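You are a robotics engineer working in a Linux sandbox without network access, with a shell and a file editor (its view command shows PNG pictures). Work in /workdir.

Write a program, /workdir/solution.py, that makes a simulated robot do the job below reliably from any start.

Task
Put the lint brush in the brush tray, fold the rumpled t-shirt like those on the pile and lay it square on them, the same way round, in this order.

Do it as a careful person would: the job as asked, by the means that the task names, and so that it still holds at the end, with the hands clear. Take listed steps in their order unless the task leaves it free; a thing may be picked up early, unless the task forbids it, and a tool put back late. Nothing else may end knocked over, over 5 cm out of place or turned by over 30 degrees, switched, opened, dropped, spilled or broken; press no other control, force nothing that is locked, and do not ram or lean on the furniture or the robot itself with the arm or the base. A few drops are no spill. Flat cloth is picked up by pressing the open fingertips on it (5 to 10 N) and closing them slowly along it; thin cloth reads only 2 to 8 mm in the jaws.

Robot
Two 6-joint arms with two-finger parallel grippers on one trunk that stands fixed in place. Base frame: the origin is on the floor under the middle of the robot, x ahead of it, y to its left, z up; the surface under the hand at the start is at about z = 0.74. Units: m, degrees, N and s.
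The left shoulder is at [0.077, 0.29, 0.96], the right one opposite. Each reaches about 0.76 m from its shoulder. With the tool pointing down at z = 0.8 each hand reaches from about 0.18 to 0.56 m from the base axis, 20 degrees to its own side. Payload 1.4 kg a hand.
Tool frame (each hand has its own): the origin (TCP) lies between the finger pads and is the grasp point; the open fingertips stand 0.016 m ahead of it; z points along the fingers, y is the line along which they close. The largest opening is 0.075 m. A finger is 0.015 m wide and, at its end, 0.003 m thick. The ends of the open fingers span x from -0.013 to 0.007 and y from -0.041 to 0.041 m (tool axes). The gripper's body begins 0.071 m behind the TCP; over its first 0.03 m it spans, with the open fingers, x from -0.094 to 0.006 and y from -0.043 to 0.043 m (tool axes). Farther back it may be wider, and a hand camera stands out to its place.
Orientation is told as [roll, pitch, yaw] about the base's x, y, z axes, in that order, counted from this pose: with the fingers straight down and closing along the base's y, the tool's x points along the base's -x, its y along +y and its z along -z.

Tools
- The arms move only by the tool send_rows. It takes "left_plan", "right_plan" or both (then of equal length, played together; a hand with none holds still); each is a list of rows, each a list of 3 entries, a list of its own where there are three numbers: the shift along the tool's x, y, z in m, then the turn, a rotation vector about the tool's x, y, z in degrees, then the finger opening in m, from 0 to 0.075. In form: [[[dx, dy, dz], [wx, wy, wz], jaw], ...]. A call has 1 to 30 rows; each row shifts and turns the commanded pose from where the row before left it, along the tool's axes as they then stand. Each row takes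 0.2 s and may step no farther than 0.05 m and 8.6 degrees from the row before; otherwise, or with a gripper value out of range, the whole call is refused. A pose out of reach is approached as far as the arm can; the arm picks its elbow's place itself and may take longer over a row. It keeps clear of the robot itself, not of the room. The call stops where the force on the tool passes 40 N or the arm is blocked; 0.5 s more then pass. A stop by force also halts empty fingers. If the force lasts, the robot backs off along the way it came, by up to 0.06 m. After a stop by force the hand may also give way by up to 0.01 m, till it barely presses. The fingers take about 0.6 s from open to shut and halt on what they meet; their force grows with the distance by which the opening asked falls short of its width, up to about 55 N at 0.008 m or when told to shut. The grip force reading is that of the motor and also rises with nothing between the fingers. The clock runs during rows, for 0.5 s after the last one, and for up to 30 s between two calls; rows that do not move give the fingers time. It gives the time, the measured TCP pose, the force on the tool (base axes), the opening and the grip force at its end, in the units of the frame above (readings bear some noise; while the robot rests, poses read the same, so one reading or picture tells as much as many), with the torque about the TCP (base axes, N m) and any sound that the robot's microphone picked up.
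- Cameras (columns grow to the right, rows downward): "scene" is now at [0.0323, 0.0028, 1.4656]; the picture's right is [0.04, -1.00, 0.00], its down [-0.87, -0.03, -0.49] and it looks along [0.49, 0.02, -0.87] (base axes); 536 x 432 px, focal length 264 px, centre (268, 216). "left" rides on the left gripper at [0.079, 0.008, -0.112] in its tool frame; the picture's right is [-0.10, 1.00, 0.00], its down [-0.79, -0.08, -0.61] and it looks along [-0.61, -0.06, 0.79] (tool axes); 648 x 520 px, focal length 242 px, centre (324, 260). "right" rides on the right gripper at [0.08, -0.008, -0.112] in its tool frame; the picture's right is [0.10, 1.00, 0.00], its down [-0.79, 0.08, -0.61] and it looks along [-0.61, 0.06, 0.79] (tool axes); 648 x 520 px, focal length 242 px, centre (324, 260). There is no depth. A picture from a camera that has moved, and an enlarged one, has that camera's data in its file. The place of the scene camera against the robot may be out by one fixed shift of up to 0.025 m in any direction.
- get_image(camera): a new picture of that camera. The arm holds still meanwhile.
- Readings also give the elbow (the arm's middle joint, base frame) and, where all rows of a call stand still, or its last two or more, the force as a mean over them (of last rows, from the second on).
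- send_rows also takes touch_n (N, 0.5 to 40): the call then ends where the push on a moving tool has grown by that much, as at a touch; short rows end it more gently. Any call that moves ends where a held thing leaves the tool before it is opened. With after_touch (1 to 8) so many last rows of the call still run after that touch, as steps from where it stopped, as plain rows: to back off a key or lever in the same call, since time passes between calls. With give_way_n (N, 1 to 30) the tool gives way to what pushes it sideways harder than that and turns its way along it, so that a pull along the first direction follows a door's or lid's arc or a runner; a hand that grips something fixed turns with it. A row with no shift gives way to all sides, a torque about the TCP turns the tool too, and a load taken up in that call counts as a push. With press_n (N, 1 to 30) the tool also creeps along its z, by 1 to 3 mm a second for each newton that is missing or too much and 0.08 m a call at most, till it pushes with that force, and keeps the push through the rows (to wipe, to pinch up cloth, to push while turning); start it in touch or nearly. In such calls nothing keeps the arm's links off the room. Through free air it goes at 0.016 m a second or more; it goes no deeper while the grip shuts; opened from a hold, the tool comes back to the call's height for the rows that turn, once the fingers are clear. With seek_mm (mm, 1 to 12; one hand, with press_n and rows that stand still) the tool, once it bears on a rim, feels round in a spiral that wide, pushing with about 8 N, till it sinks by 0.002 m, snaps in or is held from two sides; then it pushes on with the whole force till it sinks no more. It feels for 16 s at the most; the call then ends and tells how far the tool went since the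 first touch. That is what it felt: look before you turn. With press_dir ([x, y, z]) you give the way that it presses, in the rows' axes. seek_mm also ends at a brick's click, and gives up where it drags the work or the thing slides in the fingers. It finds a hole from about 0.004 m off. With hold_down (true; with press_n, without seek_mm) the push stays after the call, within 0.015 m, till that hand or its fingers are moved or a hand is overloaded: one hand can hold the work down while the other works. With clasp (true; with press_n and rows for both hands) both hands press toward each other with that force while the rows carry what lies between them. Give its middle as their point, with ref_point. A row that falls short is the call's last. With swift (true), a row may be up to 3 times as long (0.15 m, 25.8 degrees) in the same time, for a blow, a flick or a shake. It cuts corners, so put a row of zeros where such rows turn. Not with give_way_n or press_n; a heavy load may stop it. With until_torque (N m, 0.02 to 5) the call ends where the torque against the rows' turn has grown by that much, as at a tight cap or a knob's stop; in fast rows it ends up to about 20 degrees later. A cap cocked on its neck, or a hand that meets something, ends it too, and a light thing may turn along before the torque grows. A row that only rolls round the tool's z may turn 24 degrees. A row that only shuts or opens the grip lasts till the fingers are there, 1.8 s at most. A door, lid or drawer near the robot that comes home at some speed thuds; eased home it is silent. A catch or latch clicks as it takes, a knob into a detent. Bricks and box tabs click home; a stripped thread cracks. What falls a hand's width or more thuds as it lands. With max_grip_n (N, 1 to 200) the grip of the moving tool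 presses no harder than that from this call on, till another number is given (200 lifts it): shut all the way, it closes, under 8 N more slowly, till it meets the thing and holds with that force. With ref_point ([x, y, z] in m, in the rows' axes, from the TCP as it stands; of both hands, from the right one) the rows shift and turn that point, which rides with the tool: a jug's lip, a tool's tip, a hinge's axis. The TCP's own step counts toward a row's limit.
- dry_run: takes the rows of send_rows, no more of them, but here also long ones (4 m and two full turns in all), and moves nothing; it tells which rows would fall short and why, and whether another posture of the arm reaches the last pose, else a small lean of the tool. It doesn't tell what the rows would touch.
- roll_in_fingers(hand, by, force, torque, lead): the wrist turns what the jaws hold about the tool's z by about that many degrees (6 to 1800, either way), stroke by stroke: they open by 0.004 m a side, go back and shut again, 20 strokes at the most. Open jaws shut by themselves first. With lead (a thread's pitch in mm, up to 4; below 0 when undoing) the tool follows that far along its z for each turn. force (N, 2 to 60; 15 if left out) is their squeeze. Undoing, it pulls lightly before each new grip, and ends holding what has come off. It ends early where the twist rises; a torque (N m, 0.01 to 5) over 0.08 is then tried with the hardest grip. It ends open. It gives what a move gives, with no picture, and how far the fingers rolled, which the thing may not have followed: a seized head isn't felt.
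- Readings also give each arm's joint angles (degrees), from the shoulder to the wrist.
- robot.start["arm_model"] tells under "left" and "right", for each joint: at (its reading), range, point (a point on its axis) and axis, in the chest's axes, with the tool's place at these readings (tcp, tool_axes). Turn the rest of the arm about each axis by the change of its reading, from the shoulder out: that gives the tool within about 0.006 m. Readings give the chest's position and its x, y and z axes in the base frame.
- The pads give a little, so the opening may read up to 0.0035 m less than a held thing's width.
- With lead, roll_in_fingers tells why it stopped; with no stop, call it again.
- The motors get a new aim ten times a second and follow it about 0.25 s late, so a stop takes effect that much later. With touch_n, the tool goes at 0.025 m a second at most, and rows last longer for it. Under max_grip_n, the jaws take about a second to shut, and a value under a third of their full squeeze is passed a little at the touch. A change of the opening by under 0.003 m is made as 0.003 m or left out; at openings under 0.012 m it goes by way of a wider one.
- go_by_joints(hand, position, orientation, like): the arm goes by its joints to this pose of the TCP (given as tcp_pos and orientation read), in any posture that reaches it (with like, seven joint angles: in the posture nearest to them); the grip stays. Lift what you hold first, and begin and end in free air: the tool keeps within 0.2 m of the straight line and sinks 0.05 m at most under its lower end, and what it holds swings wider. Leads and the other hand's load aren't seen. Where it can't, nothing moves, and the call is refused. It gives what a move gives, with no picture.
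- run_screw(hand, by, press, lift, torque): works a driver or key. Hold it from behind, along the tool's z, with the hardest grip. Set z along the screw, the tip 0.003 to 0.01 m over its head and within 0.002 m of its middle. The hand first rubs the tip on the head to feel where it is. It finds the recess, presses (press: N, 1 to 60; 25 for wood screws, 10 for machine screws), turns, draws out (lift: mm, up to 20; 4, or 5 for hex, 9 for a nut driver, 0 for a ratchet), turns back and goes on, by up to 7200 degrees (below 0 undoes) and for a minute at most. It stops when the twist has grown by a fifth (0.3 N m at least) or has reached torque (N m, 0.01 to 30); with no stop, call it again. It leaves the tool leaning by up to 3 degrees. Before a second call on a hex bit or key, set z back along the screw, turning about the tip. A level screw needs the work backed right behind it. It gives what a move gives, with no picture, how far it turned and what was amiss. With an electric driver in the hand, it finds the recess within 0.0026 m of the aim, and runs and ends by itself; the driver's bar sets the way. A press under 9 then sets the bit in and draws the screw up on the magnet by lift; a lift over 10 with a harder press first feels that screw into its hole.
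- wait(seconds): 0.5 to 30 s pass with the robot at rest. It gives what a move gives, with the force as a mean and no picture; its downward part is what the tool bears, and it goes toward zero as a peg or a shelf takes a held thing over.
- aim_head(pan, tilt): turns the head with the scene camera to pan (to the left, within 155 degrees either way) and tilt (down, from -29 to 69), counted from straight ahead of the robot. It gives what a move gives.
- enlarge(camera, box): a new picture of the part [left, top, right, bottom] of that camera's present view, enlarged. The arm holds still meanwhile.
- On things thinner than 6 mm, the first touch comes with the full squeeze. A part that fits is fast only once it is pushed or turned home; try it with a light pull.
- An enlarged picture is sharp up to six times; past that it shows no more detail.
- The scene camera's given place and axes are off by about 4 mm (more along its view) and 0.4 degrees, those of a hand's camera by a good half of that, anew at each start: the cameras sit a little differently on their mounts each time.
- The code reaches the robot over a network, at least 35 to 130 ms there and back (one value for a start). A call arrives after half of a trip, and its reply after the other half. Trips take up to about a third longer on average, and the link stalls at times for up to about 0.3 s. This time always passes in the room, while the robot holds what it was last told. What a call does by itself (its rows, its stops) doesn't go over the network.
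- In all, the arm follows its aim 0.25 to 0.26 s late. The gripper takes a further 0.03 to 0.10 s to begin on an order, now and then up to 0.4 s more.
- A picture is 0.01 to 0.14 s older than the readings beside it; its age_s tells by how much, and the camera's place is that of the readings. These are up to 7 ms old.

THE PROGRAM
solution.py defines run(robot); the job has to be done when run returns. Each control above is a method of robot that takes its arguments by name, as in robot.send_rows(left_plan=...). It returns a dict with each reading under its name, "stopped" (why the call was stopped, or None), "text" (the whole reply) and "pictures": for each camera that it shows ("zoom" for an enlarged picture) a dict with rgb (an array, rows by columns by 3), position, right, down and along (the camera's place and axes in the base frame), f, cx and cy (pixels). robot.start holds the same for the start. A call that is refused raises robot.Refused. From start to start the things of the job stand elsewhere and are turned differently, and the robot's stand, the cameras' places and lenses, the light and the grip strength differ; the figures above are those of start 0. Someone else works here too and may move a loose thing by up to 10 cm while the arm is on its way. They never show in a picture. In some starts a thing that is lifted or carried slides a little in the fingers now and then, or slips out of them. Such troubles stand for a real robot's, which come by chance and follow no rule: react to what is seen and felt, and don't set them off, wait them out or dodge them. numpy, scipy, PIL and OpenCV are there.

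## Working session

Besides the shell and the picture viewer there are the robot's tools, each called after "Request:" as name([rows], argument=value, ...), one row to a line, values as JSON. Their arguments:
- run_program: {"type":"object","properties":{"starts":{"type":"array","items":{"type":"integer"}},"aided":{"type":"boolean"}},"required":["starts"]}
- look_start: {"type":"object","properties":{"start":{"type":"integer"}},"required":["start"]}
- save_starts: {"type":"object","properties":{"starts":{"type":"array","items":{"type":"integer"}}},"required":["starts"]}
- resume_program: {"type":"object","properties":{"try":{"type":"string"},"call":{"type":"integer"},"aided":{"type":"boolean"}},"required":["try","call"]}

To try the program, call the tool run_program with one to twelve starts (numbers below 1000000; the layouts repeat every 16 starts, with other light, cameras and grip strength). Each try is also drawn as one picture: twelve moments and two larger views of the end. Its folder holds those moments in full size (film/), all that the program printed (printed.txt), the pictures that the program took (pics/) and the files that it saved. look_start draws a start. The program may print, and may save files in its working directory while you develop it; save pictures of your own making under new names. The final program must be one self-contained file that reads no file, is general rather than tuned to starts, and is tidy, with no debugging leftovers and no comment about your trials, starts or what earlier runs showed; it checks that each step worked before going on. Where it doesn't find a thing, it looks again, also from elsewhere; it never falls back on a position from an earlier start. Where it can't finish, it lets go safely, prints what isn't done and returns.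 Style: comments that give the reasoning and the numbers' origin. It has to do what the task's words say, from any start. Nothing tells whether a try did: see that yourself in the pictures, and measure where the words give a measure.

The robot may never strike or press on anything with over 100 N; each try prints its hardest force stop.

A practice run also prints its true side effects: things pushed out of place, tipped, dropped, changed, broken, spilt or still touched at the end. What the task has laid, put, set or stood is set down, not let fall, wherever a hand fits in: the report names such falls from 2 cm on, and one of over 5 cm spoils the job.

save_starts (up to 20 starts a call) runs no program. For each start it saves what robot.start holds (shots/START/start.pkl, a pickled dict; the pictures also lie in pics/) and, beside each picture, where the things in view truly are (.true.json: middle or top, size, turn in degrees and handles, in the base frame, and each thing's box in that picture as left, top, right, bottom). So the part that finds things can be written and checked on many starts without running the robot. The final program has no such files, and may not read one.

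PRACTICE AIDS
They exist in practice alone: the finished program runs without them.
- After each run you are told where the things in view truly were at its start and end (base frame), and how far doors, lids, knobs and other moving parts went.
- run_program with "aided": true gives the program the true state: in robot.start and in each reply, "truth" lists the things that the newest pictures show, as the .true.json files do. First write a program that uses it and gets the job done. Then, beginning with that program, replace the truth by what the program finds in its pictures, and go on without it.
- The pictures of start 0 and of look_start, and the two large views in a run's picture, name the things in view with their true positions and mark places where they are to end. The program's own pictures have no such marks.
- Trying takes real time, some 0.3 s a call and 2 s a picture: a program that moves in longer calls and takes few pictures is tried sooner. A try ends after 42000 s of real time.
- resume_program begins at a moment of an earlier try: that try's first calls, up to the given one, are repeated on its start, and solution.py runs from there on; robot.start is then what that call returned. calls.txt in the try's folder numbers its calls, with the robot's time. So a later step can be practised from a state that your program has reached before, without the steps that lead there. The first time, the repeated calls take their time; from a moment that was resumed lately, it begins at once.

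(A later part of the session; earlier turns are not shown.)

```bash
    return shifts[best], wrong[best] / weight.sum()
E
cat > p2.py <<'E'


# ---------------------------------------------------------------- moving

class Body:
    """The robot, moved by fingertip poses in the base frame. A track is a list of rows (position, attitude, jaw)."""

    def __init__(self, robot):
        self.robot = robot
        self.now = robot.start
        self.reach = {h: Reach(robot.start["arm_model"][h], robot.start["chest position"]) for h in HANDS}
        self.aim = {h: self.pose(h) for h in HANDS}
        self.jaw = {h: min(OPEN, self.width(h)) for h in HANDS}
        self.shifts = [np.zeros(2)]
        self.touch = {}
        self.view = None

    def pose(self, hand):
        R = Rotation.from_euler("xyz", self.now[hand + "_orientation"], degrees=True).as_matrix() @ DOWN
        return np.array(self.now[hand + "_tcp_pos"]) + TIP * R[:, 2], R

    def width(self, hand):
        return self.now[hand + "_width"]

    def offset(self):
        """What the hands' cameras have found so far of the scene camera's error."""
        return np.median(self.shifts, axis=0)

    def play(self, tracks, **options):
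        """Send the tracks as steps from the commanded poses, which are kept in self.aim. True if they ran to their end."""
        for first in range(0, len(next(iter(tracks.values()))), 30):
            plans = {}
            for hand, track in tracks.items():
                p, R = self.aim[hand]
                rows = plans[hand + "_plan"] = []
                for p2, R2, jaw in track[first:first + 30]:
                    shift = R.T @ (p2 - p - TIP * (R2[:, 2] - R[:, 2]))
                    turn = Rotation.from_matrix(R.T @ R2).as_rotvec(degrees=True)
                    rows.append([shift.tolist(), turn.tolist(), float(np.clip(jaw, 0, OPEN))])
                    p, R = p2, R2
            self.now = self.robot.send_rows(**plans, **options)
            short = [h for h in tracks if any(key.startswith(h) and "out of reach" in key for key in self.now)]
            arrived = not self.now["stopped"] and not (short and "press_n" in options)
            for hand, track in tracks.items():
                p, R, self.jaw[hand] = track[first:first + 30][-1]
                # Where one hand falls short the call may end for both; mere lag is under 0.025.
                behind = hand in short or short and np.linalg.norm(self.pose(hand)[0] - p) > 0.025
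                self.aim[hand] = self.pose(hand) if self.now["stopped"] or behind else (p, R)
                arrived = arrived and np.linalg.norm(self.aim[hand][0] - p) < 0.02
            if not arrived:
                return False
        return True

    def tracks(self, ways, step):
        """Rows through each hand's waypoints, in which None keeps a value. step: a row's length, or one for each waypoint."""
        last = {h: (*self.aim[h], self.jaw[h]) for h in ways}
        tracks = {h: [] for h in ways}
        for k in range(len(next(iter(ways.values())))):
            goal = {h: [old if new is None else new for new, old in zip(ways[h][k], last[h])] for h in ways}
            spins = {h: Rotation.from_matrix(last[h][1].T @ goal[h][1]).as_rotvec() for h in ways}
            far = max(np.linalg.norm(goal[h][0] - last[h][0]) for h in ways) / (step[k] if isinstance(step, list) else step)
            turned = max(np.degrees(np.linalg.norm(spins[h])) for h in ways) / 8.4
            n = max(1, int(np.ceil(max(far, turned) - 1e-6)))
            for h in ways:
                p, R, jaw = last[h]
                tracks[h] += [(p + (goal[h][0] - p) * s, R @ spin(spins[h] * s), jaw + (goal[h][2] - jaw) * s)
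                              for s in np.arange(1, n + 1) / n]
                last[h] = tracks[h][-1]
        return tracks

    def go(self, ways, step=0.045, rest=0):
        """Move through waypoints, leaning the fingers outward (by 5 degrees a row at most) wherever the reach asks for it."""
        tracks = self.tracks({h: way if isinstance(way, list) else [way] for h, way in ways.items()}, step)
        for h, track in tracks.items():
            reach, rows = self.reach[h], np.arange(len(track))
            leans = np.array([reach.lean(p, R) for p, R, _ in track])
            leans = (leans - 5 * np.abs(rows[:, None] - rows)).max(1)
            tracks[h] = [(p, reach.leaned(p, R, lean), jaw) for (p, R, jaw), lean in zip(track, leans)]
        return self.play({h: track + track[-1:] * rest for h, track in self.tracks(tracks, 0.047).items()})

    def must(self, ways, **how):
        if not self.go(ways, **how):
            raise Trouble(self.now["stopped"] or "a pose was out of reach")

    def nudge(self, shifts, step, jaws=None):
        """Shift the hands from their present aims, so that what has been added against their lag stays."""
        return self.play(self.tracks({h: [(self.aim[h][0] + shift, None, jaws and jaws[h])] for h, shift in shifts.items()}, step))

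    def settle(self, goals, tries):
        """The soft joints stop short of the aim: add most of what is missing, till it is under 0.003."""
        for _ in range(tries):
            miss = {h: goal - self.pose(h)[0] for h, goal in goals.items()}
            shifts = {h: np.clip(0.8 * m, -0.015, 0.015) for h, m in miss.items() if np.abs(m).max() >= 0.003}
            if not shifts or not self.nudge(shifts, 0.03):
                break

    def open(self, hands, jaw):
        self.play({h: [(*self.aim[h], jaw)] for h in hands})

    def park(self, hands=HANDS):
        """Draw the hands back to their shoulders, out of the scene camera's view of the work."""
        homes = {"left": (np.array([0.2, 0.33, 1.005]), attitude(0, 15), OPEN),
                 "right": (np.array([0.18, -0.48, 0.985]), attitude(-50, 10, -50), OPEN)}
        self.go({h: [(homes[h][0] + [0.1, 0, -0.02], *homes[h][1:]), homes[h]] for h in hands})

    def give_up_hold(self, pile=None):
        """Set down whatever is still held, let go and draw back, first the hand that is nearer its own side."""
        spots = {h: np.maximum(self.aim[h][0][:2], [0.27, -1]) for h in HANDS}
        floor = {h: PILE_TOP if pile and pile.beyond(spots[h]) < 0.01 else TABLE for h in HANDS}
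        holding = [h for h in HANDS if self.jaw[h] < 0.005 and self.width(h) > 0.001]
        if holding:
            self.go({h: (at(spots[h], floor[h] + 0.012), None, None) for h in holding}, step=0.02)
        self.open(HANDS, 0.045)
        for h in sorted(HANDS, key=lambda h: abs(spots[h][1] - self.reach[h].base[1])):
            if self.aim[h][0][2] < 0.9:
                self.go({h: (at(spots[h], 0.91), None, None)})
            self.park([h])

    def face_table(self, pan=-3, tilt=57):
        self.now = self.robot.aim_head(pan=pan, tilt=tilt)
        self.view = self.robot.get_image(camera="scene")["pictures"]["scene"]

    def look(self, area=WORK):
        """Plan of the table from an enlarged scene picture that just covers the area."""
        uv = project(self.view, [(x, y, TABLE) for x in area[:2] for y in area[2:]])
        h, w = self.view["rgb"].shape[:2]
        box = np.r_[np.clip(uv.min(0) - 4, 0, [w, h]), np.clip(uv.max(0) + 4, 0, [w, h])]
        pic = self.robot.enlarge(camera="scene", box=[int(v) for v in box])["pictures"]["zoom"]
        return Plan(dict(pic, position=pic["position"] + SCENE_SHIFT), TABLE + 0.005, area)

    def glance(self, hand, xy, z, size=0.12):
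        """Plan of what lies round a spot, from that hand's camera."""
        pic = self.robot.get_image(camera=hand)["pictures"][hand]
        return Plan(pic, z, (xy[0] - size, xy[0] + size, xy[1] - size, xy[1] + size))

    def views(self, hands):
        """Plans of the table from one viewpoint after another: the head, the head turned, each of these free hands."""
        yield self.look()
        for pan in (15, -20):
            self.face_table(pan, 52)
            plan = self.look()
            self.face_table()
            yield plan
        for hand in hands:
            self.go({hand: (at([0.36, 0.6 * self.reach[hand].base[1]], 1.03), attitude(0), OPEN)})
            plan = Plan(self.robot.get_image(camera=hand)["pictures"][hand], TABLE + 0.005, WORK)
            self.park([hand])
            yield plan

    def search(self, name, find, hands=HANDS):
        for plan in self.views(hands):
            found = find(plan)
            if found:
                return found
        raise Trouble(f"{name} is not to be seen")

    def hover(self, poses, z):
        """Bring the hands over their spots (xy, attitude, jaw), by a way that is well clear of the platform."""
        ways = {}
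        for h, (xy, R, jaw) in poses.items():
            p = self.aim[h][0]
            ways[h] = [(np.array([max(p[0], 0.3, xy[0] - 0.05), p[1], min(p[2], 0.95)]), None, jaw),
                       (np.array([max(xy[0] - 0.01, 0.25), xy[1] + 0.13 * (self.reach[h].base[1] - xy[1]), z + 0.05]), R, None),
                       (at(xy, z), R, None)]
        self.must(ways)

    def astray(self, hand, xy, most):
        """What the fingertips lack to a spot, along the line on which they close."""
        p, R = self.pose(hand)
        line = unit(at(R[:2, 1], 0))
        return line * np.clip((at(xy, 0) - p) @ line, -most, most)

    def pinch(self, spots, force, jaws=None, sweeps=None):
        """Set the hovering fingertips on the cloth, close them and lift. False if they came down on the pile instead."""
        above = {}
        for h, xy in spots.items():
            # The lowest corner of the leaned fingers stops 0.022 over the table; the press goes on along the fingers' line.
            R = self.aim[h][1]
            above[h] = at(xy - 0.025 * R[:2, 2], TABLE + 0.022 + abs(R[2, 1]) * self.jaw[h] / 2 + max(0.013 * R[2, 0], 0))
        self.nudge({h: above[h] - self.pose(h)[0] for h in spots}, 0.03, jaws)
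        self.settle(above, 2)
        self.nudge({h: -0.024 * UP for h in spots}, 0.013)
        if any(self.pose(h)[0][2] > TABLE + 0.025 and self.pose(h)[0][1] < -0.2 for h in spots):
            self.nudge({h: 0.06 * UP for h in spots}, 0.03)
            return False
        # On the table the fingers follow only part of a sideways step, hence the factor.
        miss = {h: 1.4 * self.astray(h, xy, 0.014) for h, xy in spots.items()}
        miss = {h: m for h, m in miss.items() if m[0] >= 0 or room(self.aim[h][0] + m - 0.02 * UP, self.aim[h][1]) >= 0.012}
        goals = {h: spots[h] + sweep for h, sweep in (sweeps or {}).items() if np.any(sweep)}
        self.press_shut(list(spots), force, 0.07, miss, goals)
        return True

    def press_shut(self, hands, force, lift, miss, goals):
        """Press the open fingertips down, close them slowly and lift. miss: side steps to make; goals: where to end up shut."""
        down = unit(sum(-self.aim[h][1][2] for h in hands))
        press = dict(press_n=force, press_dir=down.tolist(), max_grip_n=35)

        def close(rows, shifts, **how):
            """Each row: the part of the side step made, and the part of the way to a gap of 0.014 (above 1: shut)."""
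            tracks = {}
            for h in hands:
                (p, R), wide = self.aim[h], self.jaw[h] - 0.014
                # The lower finger of a dipped hand would rise off the table as it closes: the hand sinks by as much.
                tracks[h] = [(p + part * shifts.get(h, 0) - (0.0002 * (i + 1) + way * wide / 2 * abs(R[2, 1])) * UP,
                              R, 0 if way > 1 else self.jaw[h] - way * wide) for i, (part, way) in enumerate(rows)]
            if self.play(tracks, **how):
                return True
            self.jaw.update({h: min(self.width(h), OPEN) for h in hands})
            return False

        still, shut = [(0, 0)] * 4, [(1, 1.1)] * 3
        if goals:
            # The finger on the table sticks and would draw the hand off the cloth: close by thirds and steer against it.
            first = {h: self.pose(h)[0][:2] for h in goals}
            lead = {h: miss.get(h, 0) + 0.01 * at(unit(goals[h] - first[h]), 0) + self.astray(h, goals[h], 0.03) / 3 for h in goals}
            close(still + [(0.5, 0), (1, 0.12), (1, 0.33)], {**miss, **lead}, **press)
            for part, rest in ((0.67, 0.5), (1, 1)):
                steer = {h: 1.5 * self.astray(h, first[h] + part * (goals[h] - first[h]), 0.014) for h in goals}
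                close([(0.7, 0.1 * rest), (1, 0.5 * rest), (1, rest)], steer)
            done = close(shut, {})
        else:
            done = close(still + [(0.55, 0.375), (1, 0.69), (1, 1)] + shut, miss, **press)
        # Cloth that gives between the fingers can end the call early, as if it had been lost: press again and finish.
        for _ in range(2):
            done = done or close(still[1:] + [(0, 1)] + shut, {}, **press)
        self.touch.update({h: self.pose(h)[0] for h in hands})
        self.nudge({h: lift * UP for h in hands}, 0.035, {h: 0 for h in hands})
        low = [h for h in hands if self.pose(h)[0][2] < self.touch[h][2] + 0.012]
        if low:
            self.nudge({h: 0.03 * UP for h in low}, 0.035)
        # The press has crept the commanded pose down by an untold amount. In the air the hand hangs 0.003 below it.
        for h in hands:
            p, R = self.aim[h]
            crept = R @ down
            self.aim[h] = p + crept * (self.pose(h)[0][2] + 0.003 - p[2]) / crept[2], R

    def release(self, sweeps, jaw=0.025):
        """Open, brush the edge that stood in the jaws flat by the given sweep, and draw back."""
        ways = {}
        for h, sweep in sweeps.items():
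            p, R = self.aim[h]
            swept, away = p + at(sweep, 0.002), unit(UP - R[:, 2])
            if min(room(swept + s * away, R) for s in (0.04, 0.09)) < 0.015:
                away = UP
            ways[h] = [(q, R, jaw) for q in (p + 0.0005 * UP, p + 0.001 * UP, swept, swept + 0.04 * away, swept + 0.09 * away)]
        self.go(ways, step=[0.02, 0.02, 0.012, 0.02, 0.045])


# ---------------------------------------------------------------- the brush

GRIP_BACK = 0.047                   # from the brush's middle to the grip: on the round handle, clear of the head
RELAY, RELAY_YAW = np.array([0.338, 0.206]), -5.0   # at the far left of the right hand's reach, the handle across its way


def brush_attitude(body, hand, spot, yaw):
    """Fingers across the handle. The right hand takes it leaned, as it has to be at the far tray, so the brush lands nearly flat."""
    reach = body.reach[hand]
    turns = sorted((yaw, yaw + 180), key=lambda turn: abs(wrap(turn)))
    options = [attitude(turns[0], lean, turns[0] + 90) for lean in (22, 26, 30) if hand == "right"]
    options += [attitude(turn, lean, reach.toward(spot)) for turn in turns for lean in range(0, 57, 2)]
    for R in options:
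        if min(reach.slack(spot, R), reach.slack(spot + 0.04 * UP, R)) > 0.012:
            return R
    raise Trouble("the brush is out of reach")


def grip_brush(body, hand, middle, yaw, on_cloth):
    """Grip the handle. Returns the gripped point of its axis, the brush's bearing and the fingertips' attitude and place."""
    spot = at(middle - GRIP_BACK * heading(yaw), TABLE)
    R = brush_attitude(body, hand, spot, yaw)
    high = 0.06 if spot[1] > 0.19 else 0.1          # more room over the shirt, the pile and the tray
    body.must({hand: [(spot + [0.02, 0, 0.17], R, OPEN), (spot + high * UP, R, OPEN)]})
    near = body.glance(hand, middle, TABLE + BRUSH_TOP, 0.16)
    pad = find_pad(near)
    #L 'pad', hand, middle.round(3), round(yaw), pad
    if pad:
        # A pad that looks too long lies higher than the table: on the shirt or on the pile.
        eye = near.pic["position"][2]
        top = np.clip(eye - (eye - near.z) * PAD_LENGTH / pad[2], near.z, near.z + 0.045) if on_cloth else near.z
        yaw += wrap(pad[1] - yaw, 180)
        seen = near.lift(pad[0], top) - PAD_TO_MIDDLE * heading(yaw)
        if np.linalg.norm(seen - middle) > 0.045 + top - near.z:
            raise Trouble("the brush has been moved")
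        spot = at(seen - GRIP_BACK * heading(yaw), top - BRUSH_TOP)
        R = brush_attitude(body, hand, spot, yaw)
    tip = spot + HANDLE * UP + 0.008 * R[:, 2] + 0.014 * abs(R[2, 1]) * UP
    # Along the fingers' own line the handle stays between them, whatever its true height.
    above = tip - 0.04 * R[:, 2]
    body.must({hand: (above, R, 0.058)}, step=0.03)
    body.settle({hand: above}, 1)
    body.nudge({hand: 0.034 * R[:, 2]}, 0.012)
    body.press_shut([hand], 5 if on_cloth else 2, 0.04, {}, {})
    if not 0.015 < body.width(hand) < 0.04 or body.now[hand + "_gripper_force"] < 8:
        raise Trouble("the fingers don't hold the brush's handle")
    return spot + HANDLE * UP, yaw, R, tip


def carry_brush(body, hand, way, step):
    body.must({hand: way}, step=step)
    if body.width(hand) < 0.012:
        raise Trouble("the brush slipped out of the fingers")


def let_go_brush(body, hand):
    p, R = body.aim[hand]
    body.open([hand], 0.042)
    body.go({hand: [(p - 0.045 * R[:, 2] + 0.02 * UP, R, None), (p - 0.1 * R[:, 2] + 0.06 * UP, R, None)]}, step=[0.02, 0.045])
    body.park([hand])


def pass_brush_on(body, middle, yaw, on_cloth):
    """The left hand lays the brush where the right hand, which alone reaches the tray, can take it."""
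    _, yaw, _, tip = grip_brush(body, "left", middle, yaw, on_cloth)
    goal = at(RELAY - GRIP_BACK * heading(yaw + wrap(RELAY_YAW - yaw, 180)), TABLE + 0.004)
    R = attitude(RELAY_YAW)
    carry_brush(body, "left", [(at(goal, tip[2] + 0.025), R, None), (goal, R, None)], [0.03, 0.012])
    let_go_brush(body, "left")


def tray_pose(body, tray, hold, yaw, R, tip):
    """Pose that lays the held brush along the tray's middle, rolled as little as the reach allows."""
    (centre, tray_yaw), reach = tray, body.reach["right"]
    for roll in sorted(range(-20, 51, 2), key=abs):
        for head in (tray_yaw, tray_yaw + 180):
            out = head + 90 if heading(head + 90) @ (centre - reach.base) > 0 else head - 90
            out += 0.4 * wrap(reach.toward(centre) - out)
            turn = tilt(roll, out) @ spin(np.radians(head - yaw) * UP)
            # The floor is 0.004 thick, and a rolled head touches it with its edge, some 0.02 from the axis.
            height = TABLE + 0.006 + HANDLE + 0.02 * abs(np.sin(np.radians(roll)))
            goal = at(centre - GRIP_BACK * heading(head), height) + turn @ (tip - hold)
            if min(reach.slack(goal + rise * UP, turn @ R) for rise in (0, 0.035)) > 0.012:
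                return goal, turn @ R
    raise Trouble("the tray is out of reach")


def tray_offset(body, tray):
    """How far the right hand's camera sees the tray to the side of where the scene camera put it."""
    centre, yaw = tray
    near = body.glance("right", centre, TABLE + TRAY_RIM * 0.7, 0.2)
    side = heading(wrap(yaw + 90, 180))
    # Only the picture above the fingertips is free of the gripper.
    free = near.seen & (near.uv[..., 1] < project(near.pic, body.pose("right")[0])[1] - 10)
    along, across = (near.xy - centre) @ heading(yaw), (near.xy - centre) @ side
    band = free & (np.abs(along) < 0.1) & (np.abs(across) < 0.095) & ~near.blue
    dull = opened(band & (near.light < 0.7 * np.percentile(near.light[band], 90)), 0.004) if band.any() else band
    if dull.sum() < 500:
        return np.zeros(2)
    # The held brush hides the far rim; the near one is 0.056 from the middle.
    shift = np.percentile(across[dull], 1) + 0.056
    #L 'tray', round(shift, 3), dull.sum()
    return side * shift if abs(shift) < 0.03 else np.zeros(2)


def put_in_tray(body, middle, yaw, on_cloth):
    body.must({"right": (np.array([0.32, -0.1, 0.935]), attitude(20), None)})
    hold, yaw, R, tip = grip_brush(body, "right", middle, yaw, on_cloth)
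    tray = body.search("the tray", find_tray, hands=())
    goal, R2 = tray_pose(body, tray, hold, yaw, R, tip)
    # Low over the rumpled shirt (0.05 high), so that a brush that slips doesn't fall far.
    half = R @ spin(Rotation.from_matrix(R.T @ R2).as_rotvec() / 2)
    way = [(at(tip, 0.83), R, None), (np.array([0.47, -0.06, 0.835]), half, None),
           (at(goal - [0.07, 0, 0], 0.825), R2, None), (goal + 0.035 * UP, R2, None)]
    carry_brush(body, "right", way, [0.025, 0.04, 0.04, 0.025])
    above = goal + at(tray_offset(body, tray), 0.025)
    body.nudge({"right": above - body.pose("right")[0]}, 0.015)
    body.settle({"right": above}, 1)
    body.nudge({"right": -0.027 * UP}, 0.009)
    let_go_brush(body, "right")


def in_tray(brush, tray):
    """The handle's end and the wider head both lie within the tray's floor (0.25 x 0.1)."""
    ends = brush[0] + np.outer([-0.093, 0.093], heading(brush[1])) - tray[0]
    return np.all(np.abs(ends @ heading(tray[1])) < 0.123) and np.all(np.abs(ends @ heading(tray[1] + 90)) < [0.04, 0.027])


def stow_brush(body):
    """Each round starts from a fresh look, so a brush that was moved or has slipped is simply taken again."""
    def find(plan):
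        brush, tray = find_brush(plan), find_tray(plan)
        return brush and tray and (plan, brush, tray)

    missed = False
    for _ in range(8):
        plan, brush, tray = body.search("the brush or its tray", find)
        #L 'brush', brush, tray
        if in_tray(brush, tray):
            return
        grip = brush[0] - GRIP_BACK * heading(brush[1])
        on_cloth = plan.blue[np.linalg.norm(plan.xy - grip, axis=-1) < 0.04].mean() > 0.35
        relayed = np.linalg.norm(brush[0] - RELAY) < 0.04 and abs(wrap(brush[1] - RELAY_YAW, 180)) < 20 and not missed
        step = pass_brush_on if grip[1] > 0.17 and not relayed else put_in_tray
        missed = step is put_in_tray
        try:
            step(body, *brush, on_cloth)
        except Trouble as trouble:
            print(f"Trying again: {trouble}.")
            body.give_up_hold()
    raise Trouble("the brush is not in its tray")
E
```

```text
(no output)
```

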